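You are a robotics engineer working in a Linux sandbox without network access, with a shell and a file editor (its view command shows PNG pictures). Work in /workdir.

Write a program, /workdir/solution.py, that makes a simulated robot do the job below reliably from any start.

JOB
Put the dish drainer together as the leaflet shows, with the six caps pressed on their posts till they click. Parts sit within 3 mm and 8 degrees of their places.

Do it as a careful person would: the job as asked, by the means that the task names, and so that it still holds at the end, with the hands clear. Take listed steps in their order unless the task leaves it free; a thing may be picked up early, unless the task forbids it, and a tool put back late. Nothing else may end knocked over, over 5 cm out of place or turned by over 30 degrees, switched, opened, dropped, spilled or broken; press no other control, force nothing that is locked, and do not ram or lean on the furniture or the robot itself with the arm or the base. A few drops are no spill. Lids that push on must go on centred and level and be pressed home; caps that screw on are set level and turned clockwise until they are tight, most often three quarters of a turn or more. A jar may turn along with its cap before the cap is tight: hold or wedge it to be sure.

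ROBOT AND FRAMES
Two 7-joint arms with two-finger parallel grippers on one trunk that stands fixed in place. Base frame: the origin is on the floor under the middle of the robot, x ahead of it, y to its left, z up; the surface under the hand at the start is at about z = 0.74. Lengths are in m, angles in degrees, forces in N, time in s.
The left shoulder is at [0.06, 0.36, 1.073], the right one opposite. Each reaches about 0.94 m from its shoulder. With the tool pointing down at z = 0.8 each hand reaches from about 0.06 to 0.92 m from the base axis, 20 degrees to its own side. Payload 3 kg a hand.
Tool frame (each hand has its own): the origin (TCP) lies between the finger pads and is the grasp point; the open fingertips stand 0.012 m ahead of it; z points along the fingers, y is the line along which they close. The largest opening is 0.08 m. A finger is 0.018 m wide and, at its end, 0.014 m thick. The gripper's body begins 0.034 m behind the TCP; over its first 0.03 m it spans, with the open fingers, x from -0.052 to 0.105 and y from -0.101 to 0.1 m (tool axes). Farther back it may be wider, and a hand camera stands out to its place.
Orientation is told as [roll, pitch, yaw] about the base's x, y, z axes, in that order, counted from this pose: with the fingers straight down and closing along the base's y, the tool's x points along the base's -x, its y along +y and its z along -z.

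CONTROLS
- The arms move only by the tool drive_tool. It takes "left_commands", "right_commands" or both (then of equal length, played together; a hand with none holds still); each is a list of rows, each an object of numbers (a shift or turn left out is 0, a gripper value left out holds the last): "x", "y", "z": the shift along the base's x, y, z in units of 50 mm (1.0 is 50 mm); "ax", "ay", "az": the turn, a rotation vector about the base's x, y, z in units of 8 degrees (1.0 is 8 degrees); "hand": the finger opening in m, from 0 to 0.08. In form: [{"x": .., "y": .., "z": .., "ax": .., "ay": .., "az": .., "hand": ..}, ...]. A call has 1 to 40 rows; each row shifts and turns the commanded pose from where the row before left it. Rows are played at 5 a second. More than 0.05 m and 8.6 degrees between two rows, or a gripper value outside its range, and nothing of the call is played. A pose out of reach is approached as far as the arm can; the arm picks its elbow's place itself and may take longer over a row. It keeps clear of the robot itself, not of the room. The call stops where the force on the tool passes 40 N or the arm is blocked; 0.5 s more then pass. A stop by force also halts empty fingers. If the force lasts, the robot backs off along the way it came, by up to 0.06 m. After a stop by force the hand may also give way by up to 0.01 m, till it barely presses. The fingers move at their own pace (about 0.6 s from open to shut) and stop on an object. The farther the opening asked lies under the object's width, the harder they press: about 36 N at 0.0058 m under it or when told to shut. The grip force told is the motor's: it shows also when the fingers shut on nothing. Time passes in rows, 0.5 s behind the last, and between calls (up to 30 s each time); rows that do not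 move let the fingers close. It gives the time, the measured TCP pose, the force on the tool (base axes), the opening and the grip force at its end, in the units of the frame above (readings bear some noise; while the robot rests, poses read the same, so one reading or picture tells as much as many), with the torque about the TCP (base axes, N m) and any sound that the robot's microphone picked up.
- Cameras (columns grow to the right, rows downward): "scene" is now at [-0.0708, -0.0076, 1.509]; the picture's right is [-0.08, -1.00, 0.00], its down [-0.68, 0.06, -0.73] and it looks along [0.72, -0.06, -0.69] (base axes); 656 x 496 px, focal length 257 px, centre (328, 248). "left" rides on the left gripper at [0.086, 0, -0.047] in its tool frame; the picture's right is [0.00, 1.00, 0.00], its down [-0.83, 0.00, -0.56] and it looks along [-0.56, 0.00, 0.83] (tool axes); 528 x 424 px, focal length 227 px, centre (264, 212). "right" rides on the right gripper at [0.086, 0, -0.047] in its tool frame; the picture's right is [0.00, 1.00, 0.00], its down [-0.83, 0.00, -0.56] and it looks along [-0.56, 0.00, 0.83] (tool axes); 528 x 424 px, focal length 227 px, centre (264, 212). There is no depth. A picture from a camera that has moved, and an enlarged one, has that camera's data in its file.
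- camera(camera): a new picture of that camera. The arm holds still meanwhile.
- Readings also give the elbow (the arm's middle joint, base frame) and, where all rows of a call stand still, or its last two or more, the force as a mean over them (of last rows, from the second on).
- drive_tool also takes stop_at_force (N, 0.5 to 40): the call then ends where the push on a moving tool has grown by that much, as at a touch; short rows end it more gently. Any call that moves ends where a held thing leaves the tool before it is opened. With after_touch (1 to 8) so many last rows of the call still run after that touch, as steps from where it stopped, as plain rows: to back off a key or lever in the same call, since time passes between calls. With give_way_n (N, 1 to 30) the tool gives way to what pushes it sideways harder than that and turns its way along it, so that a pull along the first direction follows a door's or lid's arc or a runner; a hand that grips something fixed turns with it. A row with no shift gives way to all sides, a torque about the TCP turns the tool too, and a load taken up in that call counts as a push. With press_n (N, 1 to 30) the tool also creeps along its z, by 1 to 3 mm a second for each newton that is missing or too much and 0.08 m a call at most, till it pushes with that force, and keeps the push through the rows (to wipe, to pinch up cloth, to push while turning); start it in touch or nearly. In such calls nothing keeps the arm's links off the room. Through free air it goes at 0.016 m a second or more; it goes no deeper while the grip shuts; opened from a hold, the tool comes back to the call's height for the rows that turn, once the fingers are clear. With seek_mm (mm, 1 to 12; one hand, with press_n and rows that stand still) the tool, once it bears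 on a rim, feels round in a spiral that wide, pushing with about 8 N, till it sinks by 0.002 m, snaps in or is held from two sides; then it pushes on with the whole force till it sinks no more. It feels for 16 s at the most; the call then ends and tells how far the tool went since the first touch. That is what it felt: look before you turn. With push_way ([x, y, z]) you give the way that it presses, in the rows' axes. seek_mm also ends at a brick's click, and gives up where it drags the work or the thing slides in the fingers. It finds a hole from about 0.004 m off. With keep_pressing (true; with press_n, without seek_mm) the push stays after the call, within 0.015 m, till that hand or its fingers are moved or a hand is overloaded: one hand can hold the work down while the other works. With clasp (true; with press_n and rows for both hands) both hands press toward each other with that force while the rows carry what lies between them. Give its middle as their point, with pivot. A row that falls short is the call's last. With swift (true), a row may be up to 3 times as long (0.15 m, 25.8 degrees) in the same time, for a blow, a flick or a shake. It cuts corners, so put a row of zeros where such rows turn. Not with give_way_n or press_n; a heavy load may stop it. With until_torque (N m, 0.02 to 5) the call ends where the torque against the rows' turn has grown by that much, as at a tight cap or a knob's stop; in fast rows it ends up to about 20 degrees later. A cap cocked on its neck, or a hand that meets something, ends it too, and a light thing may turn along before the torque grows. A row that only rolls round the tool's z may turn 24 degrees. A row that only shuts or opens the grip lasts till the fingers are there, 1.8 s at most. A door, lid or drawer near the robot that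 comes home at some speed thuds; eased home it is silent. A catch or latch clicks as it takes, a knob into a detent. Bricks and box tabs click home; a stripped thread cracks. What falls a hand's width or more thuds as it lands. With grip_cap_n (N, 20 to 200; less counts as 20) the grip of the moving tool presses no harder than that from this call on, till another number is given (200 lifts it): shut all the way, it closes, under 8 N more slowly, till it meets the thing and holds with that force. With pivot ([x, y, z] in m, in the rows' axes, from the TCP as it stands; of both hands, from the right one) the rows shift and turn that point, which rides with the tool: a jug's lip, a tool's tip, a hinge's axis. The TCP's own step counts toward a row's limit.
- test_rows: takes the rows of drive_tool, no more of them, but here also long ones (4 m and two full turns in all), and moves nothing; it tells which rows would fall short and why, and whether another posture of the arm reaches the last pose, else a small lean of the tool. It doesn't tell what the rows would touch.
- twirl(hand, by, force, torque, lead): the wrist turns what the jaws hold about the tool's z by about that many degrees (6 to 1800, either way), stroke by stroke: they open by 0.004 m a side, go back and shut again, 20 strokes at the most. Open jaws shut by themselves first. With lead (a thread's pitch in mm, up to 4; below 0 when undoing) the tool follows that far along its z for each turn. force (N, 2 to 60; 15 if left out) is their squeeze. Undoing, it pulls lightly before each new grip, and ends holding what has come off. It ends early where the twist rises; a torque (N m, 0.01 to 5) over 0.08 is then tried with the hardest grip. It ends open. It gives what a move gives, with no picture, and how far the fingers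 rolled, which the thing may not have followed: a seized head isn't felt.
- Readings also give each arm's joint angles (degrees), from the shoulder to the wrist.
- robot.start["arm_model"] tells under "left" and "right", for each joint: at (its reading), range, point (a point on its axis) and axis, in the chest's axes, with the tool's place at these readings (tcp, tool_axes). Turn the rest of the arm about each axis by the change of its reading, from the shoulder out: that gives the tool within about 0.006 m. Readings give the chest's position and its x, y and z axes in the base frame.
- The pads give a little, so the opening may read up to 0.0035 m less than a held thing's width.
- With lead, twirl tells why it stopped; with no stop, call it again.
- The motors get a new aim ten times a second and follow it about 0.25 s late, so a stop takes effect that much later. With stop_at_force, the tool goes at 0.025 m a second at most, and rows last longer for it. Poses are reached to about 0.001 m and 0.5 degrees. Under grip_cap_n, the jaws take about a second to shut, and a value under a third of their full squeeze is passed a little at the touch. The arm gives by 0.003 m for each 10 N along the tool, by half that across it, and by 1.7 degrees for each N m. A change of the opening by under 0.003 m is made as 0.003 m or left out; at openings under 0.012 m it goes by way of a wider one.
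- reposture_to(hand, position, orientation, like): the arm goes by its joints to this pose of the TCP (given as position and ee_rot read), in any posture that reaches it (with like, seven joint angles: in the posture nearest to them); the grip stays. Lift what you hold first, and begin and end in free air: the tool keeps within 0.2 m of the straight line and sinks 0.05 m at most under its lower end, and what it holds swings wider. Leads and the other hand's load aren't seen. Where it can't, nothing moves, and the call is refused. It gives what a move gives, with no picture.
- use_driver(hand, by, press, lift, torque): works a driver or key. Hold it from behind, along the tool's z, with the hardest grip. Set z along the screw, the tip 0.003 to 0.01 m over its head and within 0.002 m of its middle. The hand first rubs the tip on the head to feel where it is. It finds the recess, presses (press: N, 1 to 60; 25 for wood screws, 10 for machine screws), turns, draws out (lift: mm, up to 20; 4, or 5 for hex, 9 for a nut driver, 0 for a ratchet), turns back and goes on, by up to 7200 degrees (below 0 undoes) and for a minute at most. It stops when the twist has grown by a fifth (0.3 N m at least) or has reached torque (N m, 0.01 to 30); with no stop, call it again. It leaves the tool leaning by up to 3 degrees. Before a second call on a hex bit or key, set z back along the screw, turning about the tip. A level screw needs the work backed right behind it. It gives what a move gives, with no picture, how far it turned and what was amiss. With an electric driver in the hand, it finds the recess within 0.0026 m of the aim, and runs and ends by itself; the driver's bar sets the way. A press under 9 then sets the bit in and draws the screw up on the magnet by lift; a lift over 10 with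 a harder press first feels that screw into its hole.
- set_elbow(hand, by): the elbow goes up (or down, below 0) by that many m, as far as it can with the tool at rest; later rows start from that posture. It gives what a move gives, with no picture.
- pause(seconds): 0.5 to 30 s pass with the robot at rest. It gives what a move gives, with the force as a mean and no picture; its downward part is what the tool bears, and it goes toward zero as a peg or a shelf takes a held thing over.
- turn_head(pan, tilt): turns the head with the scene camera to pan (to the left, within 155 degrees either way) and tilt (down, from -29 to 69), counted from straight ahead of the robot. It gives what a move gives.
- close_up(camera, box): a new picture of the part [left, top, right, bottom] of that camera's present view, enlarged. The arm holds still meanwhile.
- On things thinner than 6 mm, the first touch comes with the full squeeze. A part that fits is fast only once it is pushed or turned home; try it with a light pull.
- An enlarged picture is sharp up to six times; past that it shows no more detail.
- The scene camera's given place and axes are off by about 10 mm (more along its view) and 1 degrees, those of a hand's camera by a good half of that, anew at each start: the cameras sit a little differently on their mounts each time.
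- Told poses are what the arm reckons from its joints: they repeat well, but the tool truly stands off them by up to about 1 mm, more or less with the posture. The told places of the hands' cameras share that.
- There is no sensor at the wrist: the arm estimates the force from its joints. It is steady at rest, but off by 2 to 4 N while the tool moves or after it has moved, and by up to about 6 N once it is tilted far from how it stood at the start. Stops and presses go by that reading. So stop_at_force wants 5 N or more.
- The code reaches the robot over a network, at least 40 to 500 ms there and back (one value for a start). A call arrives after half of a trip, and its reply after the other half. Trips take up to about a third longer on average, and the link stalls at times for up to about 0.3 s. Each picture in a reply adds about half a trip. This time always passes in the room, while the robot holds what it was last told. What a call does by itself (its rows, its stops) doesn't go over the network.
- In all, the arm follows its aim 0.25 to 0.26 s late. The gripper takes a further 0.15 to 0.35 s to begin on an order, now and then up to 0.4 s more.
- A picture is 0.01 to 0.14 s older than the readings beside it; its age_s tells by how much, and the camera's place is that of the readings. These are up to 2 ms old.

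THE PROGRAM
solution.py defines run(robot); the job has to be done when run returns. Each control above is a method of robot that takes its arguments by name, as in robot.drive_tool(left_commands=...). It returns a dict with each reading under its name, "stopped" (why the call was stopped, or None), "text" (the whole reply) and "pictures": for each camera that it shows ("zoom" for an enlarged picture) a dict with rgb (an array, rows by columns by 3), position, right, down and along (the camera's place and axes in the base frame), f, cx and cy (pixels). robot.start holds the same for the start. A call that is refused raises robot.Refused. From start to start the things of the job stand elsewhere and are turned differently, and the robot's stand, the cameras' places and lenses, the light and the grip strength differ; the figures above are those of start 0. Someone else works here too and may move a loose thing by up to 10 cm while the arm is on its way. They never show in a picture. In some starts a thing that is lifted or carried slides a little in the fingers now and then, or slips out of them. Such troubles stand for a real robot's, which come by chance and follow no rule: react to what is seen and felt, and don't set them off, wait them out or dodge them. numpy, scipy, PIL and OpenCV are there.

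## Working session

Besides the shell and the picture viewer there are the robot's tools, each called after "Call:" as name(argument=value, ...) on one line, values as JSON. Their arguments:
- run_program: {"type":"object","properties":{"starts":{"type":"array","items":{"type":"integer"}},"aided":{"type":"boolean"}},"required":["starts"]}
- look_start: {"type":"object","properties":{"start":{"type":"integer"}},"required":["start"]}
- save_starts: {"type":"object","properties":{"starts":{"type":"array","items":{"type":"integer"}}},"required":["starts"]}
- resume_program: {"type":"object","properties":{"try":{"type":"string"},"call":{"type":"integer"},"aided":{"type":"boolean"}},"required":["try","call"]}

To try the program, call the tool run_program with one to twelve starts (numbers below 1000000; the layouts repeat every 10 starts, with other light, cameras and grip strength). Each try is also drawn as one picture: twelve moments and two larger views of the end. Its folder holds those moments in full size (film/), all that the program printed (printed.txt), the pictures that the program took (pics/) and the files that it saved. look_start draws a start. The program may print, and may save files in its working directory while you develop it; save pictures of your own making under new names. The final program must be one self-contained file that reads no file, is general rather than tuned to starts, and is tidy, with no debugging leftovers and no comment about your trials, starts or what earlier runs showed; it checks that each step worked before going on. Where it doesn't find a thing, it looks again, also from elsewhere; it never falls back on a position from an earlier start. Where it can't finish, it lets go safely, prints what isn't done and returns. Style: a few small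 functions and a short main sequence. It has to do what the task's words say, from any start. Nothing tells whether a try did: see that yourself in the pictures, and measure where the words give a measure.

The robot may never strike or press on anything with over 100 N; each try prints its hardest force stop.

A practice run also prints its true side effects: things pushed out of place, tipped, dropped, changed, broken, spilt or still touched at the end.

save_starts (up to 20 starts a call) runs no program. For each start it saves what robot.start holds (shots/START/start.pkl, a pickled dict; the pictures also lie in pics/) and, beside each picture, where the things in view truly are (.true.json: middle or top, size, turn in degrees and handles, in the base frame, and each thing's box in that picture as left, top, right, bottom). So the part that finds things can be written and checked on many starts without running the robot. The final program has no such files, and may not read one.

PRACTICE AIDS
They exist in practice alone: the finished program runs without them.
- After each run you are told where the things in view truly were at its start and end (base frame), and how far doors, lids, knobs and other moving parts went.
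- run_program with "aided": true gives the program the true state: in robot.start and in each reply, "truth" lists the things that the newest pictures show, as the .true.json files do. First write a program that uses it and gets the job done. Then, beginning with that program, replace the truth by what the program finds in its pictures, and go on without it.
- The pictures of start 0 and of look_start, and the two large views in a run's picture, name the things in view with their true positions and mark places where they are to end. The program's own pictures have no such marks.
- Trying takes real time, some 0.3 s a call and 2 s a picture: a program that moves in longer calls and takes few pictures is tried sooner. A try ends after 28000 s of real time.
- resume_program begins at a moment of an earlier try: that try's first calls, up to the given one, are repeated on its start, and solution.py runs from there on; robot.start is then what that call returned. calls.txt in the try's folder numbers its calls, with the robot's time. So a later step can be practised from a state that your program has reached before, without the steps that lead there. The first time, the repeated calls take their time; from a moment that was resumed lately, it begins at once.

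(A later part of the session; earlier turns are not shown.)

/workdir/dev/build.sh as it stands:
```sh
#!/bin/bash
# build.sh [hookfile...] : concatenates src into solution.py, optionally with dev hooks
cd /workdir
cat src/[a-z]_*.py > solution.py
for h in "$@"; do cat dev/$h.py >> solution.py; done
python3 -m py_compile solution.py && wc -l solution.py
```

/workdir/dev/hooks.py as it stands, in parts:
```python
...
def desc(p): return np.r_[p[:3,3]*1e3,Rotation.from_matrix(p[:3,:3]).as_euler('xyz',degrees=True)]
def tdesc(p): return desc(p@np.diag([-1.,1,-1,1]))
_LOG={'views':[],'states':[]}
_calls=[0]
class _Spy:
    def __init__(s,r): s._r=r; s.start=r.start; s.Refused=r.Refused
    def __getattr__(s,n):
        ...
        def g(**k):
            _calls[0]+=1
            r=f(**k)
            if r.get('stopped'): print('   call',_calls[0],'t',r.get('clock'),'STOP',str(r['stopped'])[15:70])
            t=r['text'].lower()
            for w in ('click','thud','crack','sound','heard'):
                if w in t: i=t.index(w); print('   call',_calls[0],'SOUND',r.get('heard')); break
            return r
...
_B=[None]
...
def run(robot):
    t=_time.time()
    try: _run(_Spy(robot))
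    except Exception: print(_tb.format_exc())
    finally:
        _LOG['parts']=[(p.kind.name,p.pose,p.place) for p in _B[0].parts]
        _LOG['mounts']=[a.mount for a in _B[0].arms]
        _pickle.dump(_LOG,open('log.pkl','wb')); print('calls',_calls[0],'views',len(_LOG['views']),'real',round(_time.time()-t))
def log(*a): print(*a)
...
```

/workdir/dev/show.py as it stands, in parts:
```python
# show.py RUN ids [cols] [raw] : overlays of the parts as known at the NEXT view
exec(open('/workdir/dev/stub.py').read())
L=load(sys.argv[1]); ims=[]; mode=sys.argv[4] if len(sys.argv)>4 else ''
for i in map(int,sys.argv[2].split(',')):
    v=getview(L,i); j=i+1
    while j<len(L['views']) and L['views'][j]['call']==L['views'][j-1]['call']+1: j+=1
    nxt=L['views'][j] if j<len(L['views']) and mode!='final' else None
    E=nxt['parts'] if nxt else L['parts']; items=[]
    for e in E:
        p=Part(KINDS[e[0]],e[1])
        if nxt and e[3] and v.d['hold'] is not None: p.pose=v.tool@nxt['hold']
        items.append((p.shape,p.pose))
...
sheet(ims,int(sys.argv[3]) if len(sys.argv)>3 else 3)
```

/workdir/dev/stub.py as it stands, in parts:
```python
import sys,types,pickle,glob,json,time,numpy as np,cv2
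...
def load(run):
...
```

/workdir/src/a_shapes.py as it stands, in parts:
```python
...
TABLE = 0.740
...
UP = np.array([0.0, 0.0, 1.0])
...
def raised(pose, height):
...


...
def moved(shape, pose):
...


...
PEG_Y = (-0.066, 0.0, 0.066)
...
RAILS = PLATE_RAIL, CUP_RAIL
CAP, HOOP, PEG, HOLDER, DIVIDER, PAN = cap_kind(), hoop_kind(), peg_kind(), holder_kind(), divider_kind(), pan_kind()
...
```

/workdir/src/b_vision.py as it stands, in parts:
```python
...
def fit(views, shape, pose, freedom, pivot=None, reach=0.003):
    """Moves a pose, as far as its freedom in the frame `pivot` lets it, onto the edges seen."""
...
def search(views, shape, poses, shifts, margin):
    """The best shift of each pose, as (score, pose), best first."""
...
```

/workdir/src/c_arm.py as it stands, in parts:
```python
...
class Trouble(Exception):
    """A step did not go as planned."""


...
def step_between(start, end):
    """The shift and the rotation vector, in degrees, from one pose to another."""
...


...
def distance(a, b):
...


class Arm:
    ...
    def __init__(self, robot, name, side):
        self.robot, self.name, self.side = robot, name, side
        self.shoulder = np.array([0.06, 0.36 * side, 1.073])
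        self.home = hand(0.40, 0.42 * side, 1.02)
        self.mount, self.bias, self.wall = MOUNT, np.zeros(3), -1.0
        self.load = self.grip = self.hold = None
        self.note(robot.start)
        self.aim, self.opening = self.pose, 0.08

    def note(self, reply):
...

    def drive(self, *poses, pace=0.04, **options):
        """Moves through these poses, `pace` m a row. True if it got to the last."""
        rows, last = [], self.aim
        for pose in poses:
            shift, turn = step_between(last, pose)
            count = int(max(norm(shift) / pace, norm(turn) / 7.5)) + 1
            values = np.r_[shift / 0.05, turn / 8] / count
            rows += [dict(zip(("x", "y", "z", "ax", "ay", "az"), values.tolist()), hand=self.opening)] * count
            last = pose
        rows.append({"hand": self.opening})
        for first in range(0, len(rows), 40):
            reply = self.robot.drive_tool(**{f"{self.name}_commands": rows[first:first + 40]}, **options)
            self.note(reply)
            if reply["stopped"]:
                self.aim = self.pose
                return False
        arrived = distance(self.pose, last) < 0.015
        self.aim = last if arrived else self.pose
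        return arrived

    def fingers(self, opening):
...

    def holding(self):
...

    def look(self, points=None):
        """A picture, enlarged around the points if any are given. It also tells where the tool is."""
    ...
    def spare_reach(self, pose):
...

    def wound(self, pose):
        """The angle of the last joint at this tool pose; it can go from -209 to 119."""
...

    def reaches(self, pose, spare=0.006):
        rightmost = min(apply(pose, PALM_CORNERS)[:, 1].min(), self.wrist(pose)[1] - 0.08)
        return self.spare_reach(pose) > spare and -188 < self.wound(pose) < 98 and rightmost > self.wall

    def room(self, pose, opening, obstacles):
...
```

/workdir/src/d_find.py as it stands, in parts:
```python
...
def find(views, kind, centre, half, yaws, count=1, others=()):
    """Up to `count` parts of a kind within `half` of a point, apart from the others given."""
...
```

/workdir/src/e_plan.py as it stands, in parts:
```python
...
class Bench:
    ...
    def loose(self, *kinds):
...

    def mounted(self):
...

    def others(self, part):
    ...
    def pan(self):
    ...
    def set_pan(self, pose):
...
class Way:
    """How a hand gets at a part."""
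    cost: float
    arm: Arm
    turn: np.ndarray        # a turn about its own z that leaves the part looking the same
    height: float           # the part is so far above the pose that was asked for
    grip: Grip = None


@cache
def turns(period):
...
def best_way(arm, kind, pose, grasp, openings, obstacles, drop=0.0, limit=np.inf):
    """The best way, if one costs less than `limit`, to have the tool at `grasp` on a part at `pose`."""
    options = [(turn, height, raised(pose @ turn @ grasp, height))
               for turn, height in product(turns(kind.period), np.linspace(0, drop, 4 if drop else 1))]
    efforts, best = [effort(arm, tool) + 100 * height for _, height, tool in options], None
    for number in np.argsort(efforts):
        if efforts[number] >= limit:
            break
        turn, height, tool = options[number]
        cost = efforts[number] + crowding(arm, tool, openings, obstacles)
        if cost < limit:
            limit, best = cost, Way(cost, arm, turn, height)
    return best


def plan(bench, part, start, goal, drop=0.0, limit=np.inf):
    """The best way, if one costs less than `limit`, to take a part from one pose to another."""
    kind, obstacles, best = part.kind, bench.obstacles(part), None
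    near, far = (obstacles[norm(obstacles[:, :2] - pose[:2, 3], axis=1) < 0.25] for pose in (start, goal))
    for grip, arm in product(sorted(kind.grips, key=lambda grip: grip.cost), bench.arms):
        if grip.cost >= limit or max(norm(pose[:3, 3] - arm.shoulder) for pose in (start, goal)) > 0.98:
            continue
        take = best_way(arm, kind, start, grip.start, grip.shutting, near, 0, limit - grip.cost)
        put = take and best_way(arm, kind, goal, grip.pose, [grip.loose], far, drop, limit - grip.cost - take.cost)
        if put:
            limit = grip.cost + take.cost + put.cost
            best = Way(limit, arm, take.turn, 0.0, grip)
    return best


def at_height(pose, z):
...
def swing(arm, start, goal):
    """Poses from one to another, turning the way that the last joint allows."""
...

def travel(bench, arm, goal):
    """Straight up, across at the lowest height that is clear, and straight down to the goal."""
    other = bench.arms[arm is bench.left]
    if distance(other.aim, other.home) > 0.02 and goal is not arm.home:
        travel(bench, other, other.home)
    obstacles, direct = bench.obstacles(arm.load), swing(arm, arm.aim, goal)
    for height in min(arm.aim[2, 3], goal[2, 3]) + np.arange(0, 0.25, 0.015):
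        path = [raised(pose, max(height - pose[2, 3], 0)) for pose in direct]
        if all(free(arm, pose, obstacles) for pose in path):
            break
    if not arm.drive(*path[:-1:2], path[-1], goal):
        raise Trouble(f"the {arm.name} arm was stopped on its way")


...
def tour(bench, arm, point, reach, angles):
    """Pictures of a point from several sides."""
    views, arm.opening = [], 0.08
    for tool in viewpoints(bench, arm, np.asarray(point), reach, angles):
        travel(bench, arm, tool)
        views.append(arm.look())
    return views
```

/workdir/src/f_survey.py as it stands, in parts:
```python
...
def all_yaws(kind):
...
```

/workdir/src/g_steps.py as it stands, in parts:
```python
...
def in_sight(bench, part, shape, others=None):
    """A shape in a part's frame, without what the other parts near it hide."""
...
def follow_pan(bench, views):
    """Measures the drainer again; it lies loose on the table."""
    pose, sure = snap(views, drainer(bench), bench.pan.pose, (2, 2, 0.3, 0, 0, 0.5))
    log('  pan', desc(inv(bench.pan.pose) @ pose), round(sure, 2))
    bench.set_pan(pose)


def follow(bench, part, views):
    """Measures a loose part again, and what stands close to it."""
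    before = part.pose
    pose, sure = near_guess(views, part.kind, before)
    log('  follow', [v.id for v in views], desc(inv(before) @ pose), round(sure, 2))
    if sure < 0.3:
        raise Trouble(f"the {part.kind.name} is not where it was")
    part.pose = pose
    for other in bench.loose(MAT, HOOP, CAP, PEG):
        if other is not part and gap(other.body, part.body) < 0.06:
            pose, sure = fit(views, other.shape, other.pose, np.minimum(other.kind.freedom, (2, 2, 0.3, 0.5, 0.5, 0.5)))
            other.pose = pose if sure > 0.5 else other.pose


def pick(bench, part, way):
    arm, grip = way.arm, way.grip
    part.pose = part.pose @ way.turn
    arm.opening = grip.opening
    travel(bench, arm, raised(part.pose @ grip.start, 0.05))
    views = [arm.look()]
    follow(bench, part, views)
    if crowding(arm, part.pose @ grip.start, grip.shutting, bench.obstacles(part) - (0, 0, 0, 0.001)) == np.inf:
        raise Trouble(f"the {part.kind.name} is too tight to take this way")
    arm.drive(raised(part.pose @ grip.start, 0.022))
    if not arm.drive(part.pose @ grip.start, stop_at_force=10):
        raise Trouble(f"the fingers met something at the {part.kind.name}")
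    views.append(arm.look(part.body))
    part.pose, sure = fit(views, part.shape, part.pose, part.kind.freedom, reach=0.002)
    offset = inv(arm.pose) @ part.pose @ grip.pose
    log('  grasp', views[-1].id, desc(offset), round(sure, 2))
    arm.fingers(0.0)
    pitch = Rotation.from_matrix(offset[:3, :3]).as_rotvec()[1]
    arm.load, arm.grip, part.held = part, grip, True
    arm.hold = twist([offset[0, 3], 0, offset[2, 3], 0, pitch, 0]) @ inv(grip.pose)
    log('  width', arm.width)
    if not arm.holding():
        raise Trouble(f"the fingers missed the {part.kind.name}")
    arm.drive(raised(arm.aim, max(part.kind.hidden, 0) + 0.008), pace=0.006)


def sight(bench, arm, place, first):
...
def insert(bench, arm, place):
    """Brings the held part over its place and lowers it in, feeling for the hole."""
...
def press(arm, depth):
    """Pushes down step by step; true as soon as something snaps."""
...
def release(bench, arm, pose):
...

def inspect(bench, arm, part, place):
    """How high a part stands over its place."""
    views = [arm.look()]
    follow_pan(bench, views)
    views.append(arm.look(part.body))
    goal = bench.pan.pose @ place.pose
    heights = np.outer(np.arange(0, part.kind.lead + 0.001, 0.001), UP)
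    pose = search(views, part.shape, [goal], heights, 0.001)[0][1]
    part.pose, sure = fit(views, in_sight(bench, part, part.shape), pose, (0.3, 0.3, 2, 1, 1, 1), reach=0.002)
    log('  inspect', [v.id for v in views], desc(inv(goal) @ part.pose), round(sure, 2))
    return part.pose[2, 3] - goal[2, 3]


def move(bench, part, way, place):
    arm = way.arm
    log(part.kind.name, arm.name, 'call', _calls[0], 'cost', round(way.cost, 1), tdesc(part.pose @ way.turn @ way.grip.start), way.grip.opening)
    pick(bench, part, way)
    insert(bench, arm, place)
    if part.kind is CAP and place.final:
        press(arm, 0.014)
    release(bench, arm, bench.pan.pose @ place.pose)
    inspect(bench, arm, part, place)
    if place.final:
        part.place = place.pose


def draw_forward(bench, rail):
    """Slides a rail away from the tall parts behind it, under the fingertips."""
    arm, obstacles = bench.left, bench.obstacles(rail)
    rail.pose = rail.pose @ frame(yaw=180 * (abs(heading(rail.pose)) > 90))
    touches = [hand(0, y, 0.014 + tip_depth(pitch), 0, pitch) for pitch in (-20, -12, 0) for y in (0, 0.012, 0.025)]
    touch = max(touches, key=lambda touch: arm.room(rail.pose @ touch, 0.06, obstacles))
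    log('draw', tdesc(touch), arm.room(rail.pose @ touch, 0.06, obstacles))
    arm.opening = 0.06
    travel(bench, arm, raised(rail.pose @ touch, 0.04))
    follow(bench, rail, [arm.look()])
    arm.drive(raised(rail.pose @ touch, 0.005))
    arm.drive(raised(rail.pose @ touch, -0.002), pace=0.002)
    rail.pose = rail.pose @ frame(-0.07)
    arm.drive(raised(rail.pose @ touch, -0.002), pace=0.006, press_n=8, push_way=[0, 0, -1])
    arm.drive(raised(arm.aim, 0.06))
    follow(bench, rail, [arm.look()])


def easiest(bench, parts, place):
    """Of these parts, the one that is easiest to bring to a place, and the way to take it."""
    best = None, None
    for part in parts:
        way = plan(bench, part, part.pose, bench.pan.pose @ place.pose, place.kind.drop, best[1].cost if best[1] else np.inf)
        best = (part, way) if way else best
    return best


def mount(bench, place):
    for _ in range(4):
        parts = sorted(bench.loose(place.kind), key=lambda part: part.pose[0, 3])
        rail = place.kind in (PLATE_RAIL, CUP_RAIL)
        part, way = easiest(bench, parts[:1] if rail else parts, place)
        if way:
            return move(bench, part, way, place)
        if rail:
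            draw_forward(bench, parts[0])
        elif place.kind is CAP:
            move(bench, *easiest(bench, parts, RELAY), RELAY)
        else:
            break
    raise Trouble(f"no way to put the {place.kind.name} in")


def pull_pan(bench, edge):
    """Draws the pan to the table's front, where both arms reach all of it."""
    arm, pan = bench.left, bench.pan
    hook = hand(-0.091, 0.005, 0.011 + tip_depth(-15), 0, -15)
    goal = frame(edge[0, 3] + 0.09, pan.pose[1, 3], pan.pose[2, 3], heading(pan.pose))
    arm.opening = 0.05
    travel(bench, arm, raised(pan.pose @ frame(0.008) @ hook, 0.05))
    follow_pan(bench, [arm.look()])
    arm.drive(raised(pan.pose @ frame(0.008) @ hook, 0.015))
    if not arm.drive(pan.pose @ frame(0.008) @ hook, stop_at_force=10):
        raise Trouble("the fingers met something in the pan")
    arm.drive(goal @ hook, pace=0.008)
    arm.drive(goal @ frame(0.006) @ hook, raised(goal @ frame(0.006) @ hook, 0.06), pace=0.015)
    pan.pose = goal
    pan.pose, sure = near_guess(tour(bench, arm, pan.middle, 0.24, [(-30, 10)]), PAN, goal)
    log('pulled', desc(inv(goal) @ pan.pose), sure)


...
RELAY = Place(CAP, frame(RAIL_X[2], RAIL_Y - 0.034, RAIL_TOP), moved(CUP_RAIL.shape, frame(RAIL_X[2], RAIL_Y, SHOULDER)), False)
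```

View /workdir/runs/020_start15/film.png

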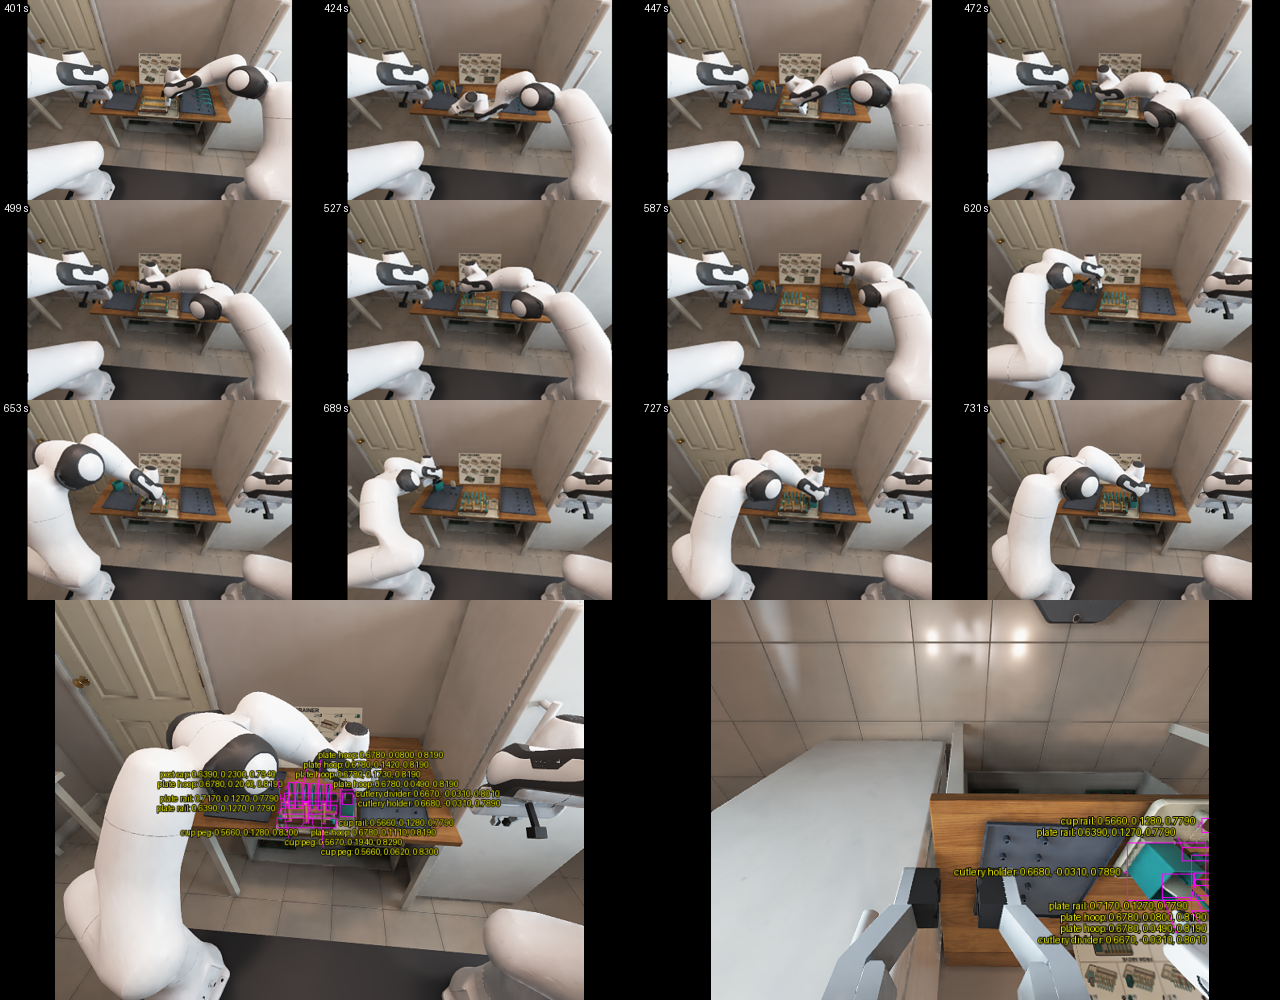

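```bash
cd /workdir; python3 dev/show.py 020 16,17,20,21,22,26,27,28,29 3; ls runs/020_start15 runs/020_start15/film
```

```text
runs/020_start15:
calls.txt
film
film.png
log.pkl
pics
printed.txt
solution.py

runs/020_start15/film:
00_401s.png
01_424s.png
02_447s.png
03_472s.png
04_499s.png
05_527s.png
06_587s.png
07_620s.png
08_653s.png
09_689s.png
10_727s.png
11_731s.png
```

View /workdir/pics/t.png

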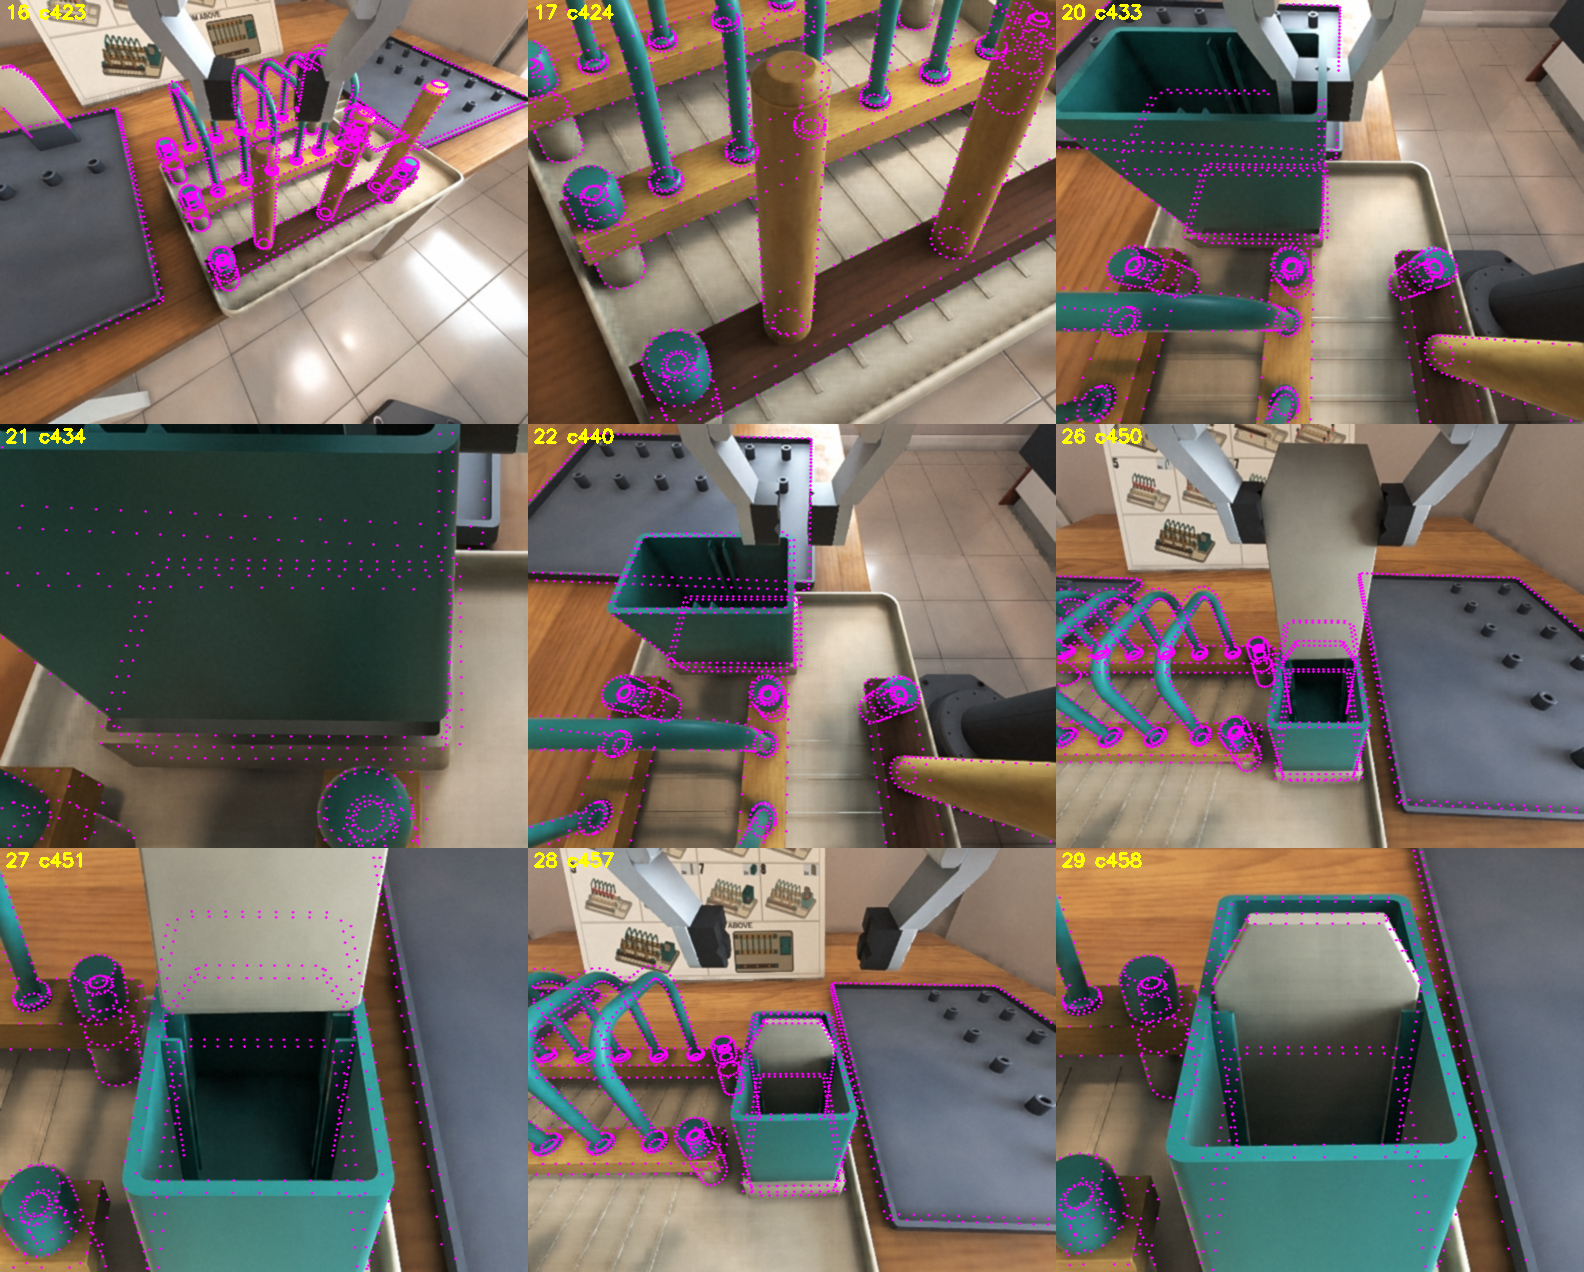

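```bash
cd /workdir
cat dev/x1.py; grep -h -i "TEST" runs/01[5-9]*/printed.txt | grep -v "every row is in reach" | head -3 | cut -c1-900; python3 - <<'E'
import json,glob
for s in range(10):
    t=json.load(open(glob.glob(f'/workdir/shots/{s}/pics/*scene.true.json')[0]))
    t=t if isinstance(t,list) else t.get('things',t)
    if s==0: print(t[0])
    print(s,[(x['name'][:9],[round(v,2) for v in (x.get('middle') or x.get('top'))[:2]]) for x in t if any(k in x['name'] for k in ('pan','tray','holder','drainer'))])
E
```

```text
_drv=Arm.drive
def _d(s,*poses,**k):
    if len(poses)>3:
        rows,last=[],s.aim
        for p in poses:
            sh,tu=step_between(last,p); rows.append(dict(zip(("x","y","z","ax","ay","az"),np.r_[sh/.05,tu/8].tolist()))); last=p
        t=_time.time(); r=s.robot._r.test_rows(**{s.name+'_commands':rows[:40]}); print('TEST',len(rows),round(_time.time()-t,1),{k:v for k,v in r.items() if k not in('pictures',)})
    ok=_drv(s,*poses,**k)
    if not ok and len(poses)>3: print(s.text)
    return ok
Arm.drive=_d
{'name': 'plate rail', 'centre': [0.617, 0.271, 0.751], 'size': [0.23, 0.022, 0.014], 'yaw': -88.0, 'tilt': 0, 'foot_top_z': [0.744, 0.758], 'box': [211, 265, 272, 275]}Traceback (most recent call last):
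  File "<stdin>", line 6, in <module>
TypeError: 'NoneType' object is not subscriptable
```

```bash
cd /workdir; grep -h "short\b.*row\|fall\|falls" runs/01[3-9]*/printed.txt | head -3 | cut -c1-700; python3 - <<'E'
import json,glob
for s in range(10):
    T={}
    for f in glob.glob(f'/workdir/shots/{s}/pics/*.true.json'):
        t=json.load(open(f)); t=t if isinstance(t,list) else t.get('things',t)
        for x in t: T[(x['name'],tuple(x.get('centre') or x.get('top')))]=x
    print(s,[(x['name'][:9],[round(v,2) for v in (x.get('centre') or x.get('top'))[:2]],x['yaw']) for x in T.values() if not any(k in x['name'] for k in ('rail','hoop','peg','cap','divider'))])
E
```

```text
0 [('cutlery h', [0.85, 0.35], 2.0)]
1 [('cutlery h', [0.83, 0.31], -178.0)]
2 [('cutlery h', [0.86, 0.41], 99.0)]
3 [('cutlery h', [0.85, 0.42], -177.0)]
4 [('cutlery h', [0.88, 0.36], -77.0)]
5 [('cutlery h', [0.86, 0.5], -125.0)]
6 [('cutlery h', [0.83, 0.38], -95.0)]
7 [('cutlery h', [0.86, 0.46], -2.0)]
8 [('cutlery h', [0.8, 0.52], 6.0)]
9 [('cutlery h', [0.85, 0.4], -3.0)]
```

```bash
cd /workdir; python3 - <<'E'
p='src/c_arm.py'; s=open(p).read()
s=s.replace('''    """A step did not go as planned."""
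''','''    """A step did not go as planned; `part` may no longer be where it was seen."""

    def __init__(self, text, part=None):
        super().__init__(text)
        self.part = part
''')
s=s.replace('''        self.load = self.grip = self.hold = None
''','''        self.load = self.grip = self.hold = None
        self.refused = []
''')
s=s.replace('''    def drive(self, *poses, pace=0.04, **options):
        """Moves through these poses, `pace` m a row. True if it got to the last."""
        rows, last = [], self.aim
        for pose in poses:
            shift, turn = step_between(last, pose)
            count = int(max(norm(shift) / pace, norm(turn) / 7.5)) + 1
            values = np.r_[shift / 0.05, turn / 8] / count
            rows += [dict(zip(("x", "y", "z", "ax", "ay", "az"), values.tolist()), hand=self.opening)] * count
            last = pose
        rows.append({"hand": self.opening})
        for first in range(0, len(rows), 40):
            reply = self.robot.drive_tool(**{f"{self.name}_commands": rows[first:first + 40]}, **options)
            self.note(reply)
            if reply["stopped"]:
                self.aim = self.pose
                return False
        arrived = distance(self.pose, last) < 0.015
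        self.aim = last if arrived else self.pose
        return arrived
''','''    def rows(self, poses, pace, turning):
        rows = []
        for last, pose in zip([self.aim, *poses], poses):
            shift, turn = step_between(last, pose)
            count = int(max(norm(shift) / pace, norm(turn) / turning)) + 1
            values = np.r_[shift / 0.05, turn / 8] / count
            rows += [dict(zip(("x", "y", "z", "ax", "ay", "az"), values.tolist()), hand=self.opening)] * count
        return rows

    def drive(self, *poses, pace=0.04, **options):
        """Moves through these poses, `pace` m a row. True if it got to the last."""
        rows = self.rows([*poses, poses[-1]], pace, 7.5)
        for first in range(0, len(rows), 40):
            reply = self.robot.drive_tool(**{f"{self.name}_commands": rows[first:first + 40]}, **options)
            self.note(reply)
            if reply["stopped"]:
                self.aim = self.pose
                return False
        arrived = distance(self.pose, poses[-1]) < 0.015
        self.aim = poses[-1] if arrived else self.pose
        return arrived

    def could_drive(self, poses):
        reply = self.robot.test_rows(**{f"{self.name}_commands": self.rows(poses, 1.0, 90)})
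        if "every row is in reach" not in reply["text"]: log('  TEST', tdesc(poses[-1]), reply["text"][:400])
        return "every row is in reach" in reply["text"]
''')
s=s.replace('''        return self.spare_reach(pose) > spare and -188 < self.wound(pose) < 98 and rightmost > self.wall
''','''        return (self.spare_reach(pose) > spare and -188 < self.wound(pose) < 98 and rightmost > self.wall
                and not any(distance(pose, other) < 0.03 and norm(pose - other) < 0.4 for other in self.refused))
''')
open(p,'w').write(s)

p='src/e_plan.py'; s=open(p).read()
s=s.replace('''    height: float           # the part is so far above the pose that was asked for
    grip: Grip = None
''','''    height: float           # the part is so far above the pose that was asked for
    tool: np.ndarray
    grip: Grip = None
    put: np.ndarray = None  # the tool's pose where the part is to go
''')
s=s.replace("Way(cost, arm, turn, height)","Way(cost, arm, turn, height, tool)")
s=s.replace("Way(limit, arm, take.turn, 0.0, grip)","Way(limit, arm, take.turn, 0.0, take.tool, grip, put.tool)")
s=s.replace('''def travel(bench, arm, goal):
    """Straight up, across at the lowest height that is clear, and straight down to the goal."""
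    other = bench.arms[arm is bench.left]
    if distance(other.aim, other.home) > 0.02 and goal is not arm.home:
        travel(bench, other, other.home)
''','''def make_room(bench, arm):
    other = bench.arms[arm is bench.left]
    if distance(other.aim, other.home) > 0.02:
        travel(bench, other, other.home)


def confirmed(bench, arm, *tools):
    """Asks the robot whether the arm gets to these tool poses in turn; one that it doesn't is noted."""
    make_room(bench, arm)
    path = [arm.aim]
    for tool in tools:
        over = raised(tool, 0.06)
        path += [*swing(arm, path[-1], over)[4::4], over, tool, over]
        if not arm.could_drive(path):
            arm.refused.append(tool)
            return False
    return True


def travel(bench, arm, goal):
    """Straight up, across at the lowest height that is clear, and straight down to the goal."""
    if goal is not arm.home:
        make_room(bench, arm)
''')
s=s.replace('''    views, arm.opening = [], 0.08
''','''    views, arm.opening = [], 0.0 if arm.load else 0.08
''')
open(p,'w').write(s)

p='src/g_steps.py'; s=open(p).read()
s=s.replace('''    log('  pan', desc(inv(bench.pan.pose) @ pose), round(sure, 2))
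''','''    log('  pan', views[0].id, desc(inv(bench.pan.pose) @ pose), round(sure, 2))
    if sure < 0.17:
        raise Trouble("the pan is not where it was", bench.pan)
''')
s=s.replace('''    if sure < 0.3:
        raise Trouble(f"the {part.kind.name} is not where it was")
''','''    if sure < 0.35:
        raise Trouble(f"the {part.kind.name} is not where it was", part)
''')
s=s.replace('''raise Trouble(f"the fingers met something at the {part.kind.name}")''','''raise Trouble(f"the fingers met something at the {part.kind.name}", part)''')
s=s.replace('''    if not arm.holding():
        raise Trouble(f"the fingers missed the {part.kind.name}")
    arm.drive(raised(arm.aim, max(part.kind.hidden, 0) + 0.008), pace=0.006)
''','''    if not arm.holding():
        raise Trouble(f"the fingers missed the {part.kind.name}")
    if not arm.drive(raised(arm.aim, max(part.kind.hidden, 0) + 0.008), pace=0.006):
        raise Trouble(f"the {part.kind.name} did not come up")
''')
i=s.index("def inspect("); j=s.index("def draw_forward")
s=s[:i]+'''def inspect(bench, arm, part, place):
    """How high a part stands over its place."""
    views = [arm.look()]
    follow_pan(bench, views)
    views.append(arm.look(part.body))
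    part.pose = goal = bench.pan.pose @ place.pose
    shape, tilt = in_sight(bench, part, part.shape), 0 if part.kind in RAILS else 1
    seated = fit(views, shape, goal, (0.5, 0.5, 0.5, tilt, tilt, 0.5), reach=0.002)
    high = search(views, shape, [goal], np.outer(np.arange(0.002, part.kind.lead + 0.002, 0.001), UP), 0.001)[0][1]
    high = fit(views, shape, high, (0.5, 0.5, 2, 2, 2, 1), reach=0.002)
    part.pose, sure = high if high[1] > seated[1] + 0.08 else seated
    log('  inspect', [v.id for v in views], desc(inv(goal) @ seated[0]), round(seated[1], 2), desc(inv(goal) @ high[0]), round(high[1], 2))
    if sure < 0.3:
        raise Trouble(f"the {part.kind.name} is not in its place", part)
    return part.pose[2, 3] - goal[2, 3]


def put(bench, arm, place):
    part = arm.load
    insert(bench, arm, place)
    if part.kind is CAP and place.final:
        log('  snapped', press(arm, 0.014))
    release(bench, arm, bench.pan.pose @ place.pose)
    inspect(bench, arm, part, place)
    if place.final:
        part.place = place.pose


'''+s[j:]
i=s.index("def easiest("); j=s.index("def pull_pan")
s=s[:i]+'''def easiest(bench, parts, place):
    """Of these parts, the one that is easiest to bring to a place, and the way to take it."""
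    for _ in range(12):
        best = None, None
        for part in parts:
            way = plan(bench, part, part.pose, bench.pan.pose @ place.pose, place.kind.drop, best[1].cost if best[1] else np.inf)
            best = (part, way) if way else best
        if best[1] is None or confirmed(bench, best[1].arm, best[1].tool, best[1].put):
            return best
    return None, None


def relocate(bench, part):
    """Looks for a part round where it was last seen."""
    arm = bench.left if part.pose[1, 3] > bench.pan.pose[1, 3] - 0.02 else bench.right
    centre = np.r_[part.pose[:2, 3], TABLE]
    views = tour(bench, arm, centre, 0.26, [(-35, 0), (0, 10), (35, 0)])
    found = find(views, part.kind, centre, 0.13, all_yaws(part.kind), 1, [o for o in bench.others(part) if o.kind is not PAN and part.kind is not PAN])
    log('  relocate', [v.id for v in views], desc(part.pose), [desc(f.pose) for f in found])
    if not found:
        raise Trouble(f"the {part.kind.name} is not to be found")
    if part.kind is PAN:
        bench.set_pan(found[0].pose)
    part.pose = found[0].pose


def recover(bench, trouble):
    """Gets the hands clear after a trouble and looks for what may have moved."""
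    part = trouble.part
    for arm in bench.arms:
        if arm.load and not arm.holding():
            part, arm.load = arm.load, None
            part.pose, part.held = arm.pose @ arm.hold, False
            arm.fingers(arm.grip.loose)
        if arm.aim[2, 3] < TABLE + 0.17:
            arm.drive(at_height(arm.aim, TABLE + 0.17), pace=0.015)
    if part:
        relocate(bench, part)


def advance(bench, place):
    """Does the next thing that brings a part to this place."""
    for arm in bench.arms:
        if arm.load:
            return put(bench, arm, bench.goal)
    parts = sorted(bench.loose(place.kind), key=lambda part: part.pose[0, 3])
    part, way = easiest(bench, parts[:1] if place.kind in RAILS else parts, place)
    if not way and place.kind in RAILS:
        return draw_forward(bench, parts[0])
    if not way and place.kind is CAP:
        place = RELAY
        part, way = easiest(bench, parts, place)
    if not way:
        raise Trouble(f"no way to put the {place.kind.name} in")
    log(part.kind.name, way.arm.name, 'call', _calls[0], 'cost', round(way.cost, 1), tdesc(way.tool), way.grip.opening, way.grip.slide, place.final)
    bench.goal = place
    pick(bench, part, way)


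def mount(bench, place):
    done, troubles = len(bench.mounted()), 0
    while len(bench.mounted()) == done:
        try:
            advance(bench, place)
        except Trouble as trouble:
            log('TROUBLE', trouble, 'call', _calls[0])
            troubles += 1
            if troubles > 3:
                raise
            recover(bench, trouble)


'''+s[j:]
s=s.replace('''raise Trouble("the fingers met something in the pan")''','''raise Trouble("the fingers met something in the pan", pan)''')
s=s.replace("edge[0, 3] + 0.09,","edge[0, 3] + 0.10,")
open(p,'w').write(s)
p='dev/hooks.py'; s=open(p).read()
s=s.replace("print('   call',_calls[0],'t',r.get('clock'),'STOP',str(r['stopped'])[15:70])","print('   call',_calls[0],'t',r.get('clock'),'STOP',str(r['stopped'])[:150])")
s=s.replace("print('calls',_calls[0],'views',len(_LOG['views']),'real',round(_time.time()-t))","open('log.txt','w').write(_OUT.getvalue()); sys.stdout=_so; print('calls',_calls[0],'views',len(_LOG['views']),'real',round(_time.time()-t),'mounted',len(_B[0].mounted()),[l[8:60] for l in _OUT.getvalue().split('\\n') if l.startswith('TROUBLE')][:6],_OUT.getvalue()[-90:] if 'Traceback' in _OUT.getvalue() else '')")
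s=s.replace("    t=_time.time()\n    try: _run","    t=_time.time(); _so=sys.stdout; sys.stdout=_OUT\n    try: _run")
s=s.replace("_calls=[0]\n","_calls=[0]\nimport sys,io; _OUT=io.StringIO()\n",1)
s=s.replace("_LOG['mounts']=[a.mount for a in _B[0].arms]","_LOG['mounts']=[a.mount for a in _B[0].arms]; _LOG['wall']=_B[0].right.wall")
open(p,'w').write(s)
E
dev/build.sh hooks
```

```text
1444 solution.py
```

Call:
run_program(starts=[20,22,23])

```text
start 20: the program ran to its end; ended at 794 s after 556 calls; force stops 0; side effects: drainer cup is still touched; picture: runs/021_start20/film.png
truly, at the start (base frame, m): plate rail middle [0.617, 0.271, 0.751], turned -88.0 degrees; plate rail middle [0.671, 0.273, 0.751], turned -88.0 degrees; cup rail middle [0.725, 0.274, 0.751], turned -88.0 degrees; plate hoop middle [0.628, -0.435, 0.791], turned -94.0 degrees; plate hoop middle [0.68, -0.439, 0.791], turned -94.0 degrees; plate hoop middle [0.731, -0.442, 0.791], turned -94.0 degrees; plate hoop middle [0.783, -0.446, 0.791], turned -94.0 degrees; plate hoop middle [0.835, -0.449, 0.791], turned -94.0 degrees; plate hoop middle [0.887, -0.453, 0.791], turned -94.0 degrees; cup peg middle [0.784, 0.276, 0.802], turned -88.0 degrees; cup peg middle [0.786, 0.226, 0.802], turned -88.0 degrees; cup peg middle [0.787, 0.176, 0.802], turned -88.0 degrees; cutlery holder middle [0.847, 0.353, 0.786], turned 2.0 degrees; cutlery divider middle [0.866, 0.223, 0.794], turned -88.0 degrees; post cap middle [0.664, -0.549, 0.748], turned 86.0 degrees; post cap middle [0.641, -0.35, 0.752], turned 78.0 degrees
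truly, at the end (base frame, m): plate rail middle [0.721, -0.022, 0.779], turned -90.0 degrees; plate rail middle [0.643, -0.022, 0.779], turned -90.0 degrees; cup rail middle [0.572, -0.022, 0.779], turned -90.0 degrees; plate hoop middle [0.682, 0.024, 0.819], turned -179.0 degrees; plate hoop middle [0.682, 0.056, 0.819], turned -180.0 degrees; plate hoop middle [0.682, -0.038, 0.819], turned -180.0 degrees; plate hoop middle [0.682, -0.006, 0.819], turned -179.0 degrees; plate hoop middle [0.682, -0.069, 0.819], turned -180.0 degrees; plate hoop middle [0.683, -0.1, 0.819], turned 0.0 degrees; cup peg middle [0.571, 0.044, 0.83], turned -119.0 degrees; cup peg middle [0.572, -0.022, 0.83], turned -103.0 degrees; cup peg middle [0.573, -0.088, 0.83], turned -103.0 degrees; cutlery holder middle [0.67, -0.18, 0.817], turned -90.0 degrees; post cap middle [0.571, 0.081, 0.794], turned 69.0 degrees; post cap middle [0.721, 0.082, 0.794], turned -133.0 degrees; post cap middle [0.722, -0.124, 0.794], turned -26.0 degrees
calls 556 views 185 real 1826 mounted 18 ['the holder does not go in call 460', 'the holder does not go in call 492', 'the holder does not go in call 524', 'the holder does not go in call 556'] Trouble(f"the {kind.name} does not go in")
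<run_path>.Trouble: the holder does not go in

start 22: the program ran to its end; ended at 430 s after 228 calls; force stops 0; side effects: none; picture: runs/021_start22/film.png
truly, at the start (base frame, m): plate rail middle [0.645, 0.328, 0.751], turned -90.0 degrees; plate rail middle [0.699, 0.328, 0.751], turned -90.0 degrees; cup rail middle [0.753, 0.327, 0.751], turned -90.0 degrees; plate hoop middle [0.63, -0.396, 0.791], turned -90.0 degrees; plate hoop middle [0.682, -0.396, 0.791], turned -90.0 degrees; plate hoop middle [0.734, -0.396, 0.791], turned -90.0 degrees; plate hoop middle [0.786, -0.396, 0.791], turned -90.0 degrees; plate hoop middle [0.838, -0.396, 0.791], turned -90.0 degrees; plate hoop middle [0.89, -0.396, 0.791], turned -90.0 degrees; cup peg middle [0.812, 0.327, 0.802], turned -90.0 degrees; cup peg middle [0.812, 0.277, 0.802], turned -90.0 degrees; cup peg middle [0.812, 0.227, 0.802], turned -90.0 degrees; cutlery holder middle [0.857, 0.409, 0.786], turned 99.0 degrees; cutlery divider middle [0.892, 0.272, 0.794], turned -90.0 degrees; post cap middle [0.667, -0.279, 0.752], turned 59.0 degrees; post cap middle [0.632, -0.266, 0.752], turned 103.0 degrees
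truly, at the end (base frame, m): plate rail middle [0.726, 0.027, 0.779], turned -90.0 degrees; plate rail middle [0.648, 0.027, 0.779], turned -90.0 degrees; cup rail middle [0.576, 0.026, 0.779], turned -90.0 degrees; plate hoop middle [0.63, -0.396, 0.791], turned -90.0 degrees; plate hoop middle [0.682, -0.396, 0.791], turned -90.0 degrees; plate hoop middle [0.734, -0.396, 0.791], turned -90.0 degrees; plate hoop middle [0.786, -0.396, 0.791], turned -90.0 degrees; plate hoop middle [0.838, -0.396, 0.791], turned -90.0 degrees; plate hoop middle [0.89, -0.396, 0.791], turned -90.0 degrees; cup peg middle [0.812, 0.327, 0.802], turned -90.0 degrees; cup peg middle [0.812, 0.277, 0.802], turned -90.0 degrees; cup peg middle [0.812, 0.227, 0.802], turned -90.0 degrees; cutlery holder middle [0.857, 0.409, 0.786], turned 99.0 degrees; cutlery divider middle [0.892, 0.272, 0.794], turned -90.0 degrees; post cap middle [0.726, -0.076, 0.794], turned -152.0 degrees; post cap middle [0.725, 0.13, 0.794], turned -152.0 degrees
calls 228 views 75 real 854 mounted 8 ['no way to put the cap in call 227', 'no way to put the cap in call 228', 'no way to put the cap in call 228', 'no way to put the cap in call 228'] (f"no way to put the {place.kind.name} in")
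<run_path>.Trouble: no way to put the cap in

start 23: the program ran to its end; ended at 328 s after 171 calls; force stops 0; side effects: none; picture: runs/021_start23/film.png
truly, at the start (base frame, m): plate rail middle [0.616, 0.358, 0.751], turned -89.0 degrees; plate rail middle [0.67, 0.359, 0.751], turned -89.0 degrees; cup rail middle [0.724, 0.359, 0.751], turned -89.0 degrees; plate hoop middle [0.629, -0.36, 0.791], turned -96.0 degrees; plate hoop middle [0.681, -0.365, 0.791], turned -96.0 degrees; plate hoop middle [0.732, -0.371, 0.791], turned -96.0 degrees; plate hoop middle [0.784, -0.376, 0.791], turned -96.0 degrees; plate hoop middle [0.836, -0.382, 0.791], turned -96.0 degrees; plate hoop middle [0.887, -0.387, 0.791], turned -96.0 degrees; cup peg middle [0.783, 0.36, 0.802], turned -89.0 degrees; cup peg middle [0.784, 0.31, 0.802], turned -89.0 degrees; cup peg middle [0.784, 0.26, 0.802], turned -89.0 degrees; cutlery holder middle [0.849, 0.419, 0.786], turned -177.0 degrees; cutlery divider middle [0.864, 0.305, 0.794], turned -89.0 degrees; post cap middle [0.709, -0.257, 0.752], turned -68.0 degrees; post cap middle [0.644, -0.223, 0.752], turned 89.0 degrees
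truly, at the end (base frame, m): plate rail middle [0.725, 0.076, 0.779], turned -90.0 degrees; plate rail middle [0.647, 0.077, 0.779], turned -90.0 degrees; cup rail middle [0.575, 0.077, 0.779], turned -90.0 degrees; plate hoop middle [0.629, -0.36, 0.791], turned -96.0 degrees; plate hoop middle [0.681, -0.365, 0.791], turned -96.0 degrees; plate hoop middle [0.732, -0.371, 0.791], turned -96.0 degrees; plate hoop middle [0.784, -0.376, 0.791], turned -96.0 degrees; plate hoop middle [0.836, -0.382, 0.791], turned -96.0 degrees; plate hoop middle [0.887, -0.387, 0.791], turned -96.0 degrees; cup peg middle [0.783, 0.36, 0.802], turned -89.0 degrees; cup peg middle [0.784, 0.31, 0.802], turned -89.0 degrees; cup peg middle [0.784, 0.26, 0.802], turned -89.0 degrees; cutlery holder middle [0.849, 0.419, 0.786], turned -177.0 degrees; cutlery divider middle [0.864, 0.305, 0.794], turned -89.0 degrees; post cap middle [0.709, -0.257, 0.752], turned -68.0 degrees; post cap middle [0.725, 0.179, 0.794], turned 28.0 degrees
calls 171 views 61 real 610 mounted 3 ['the left arm was stopped on its way call 71', 'the cap is not in its place call 164'] the {part.kind.name} is not to be found")
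<run_path>.Trouble: the cap is not to be found
```

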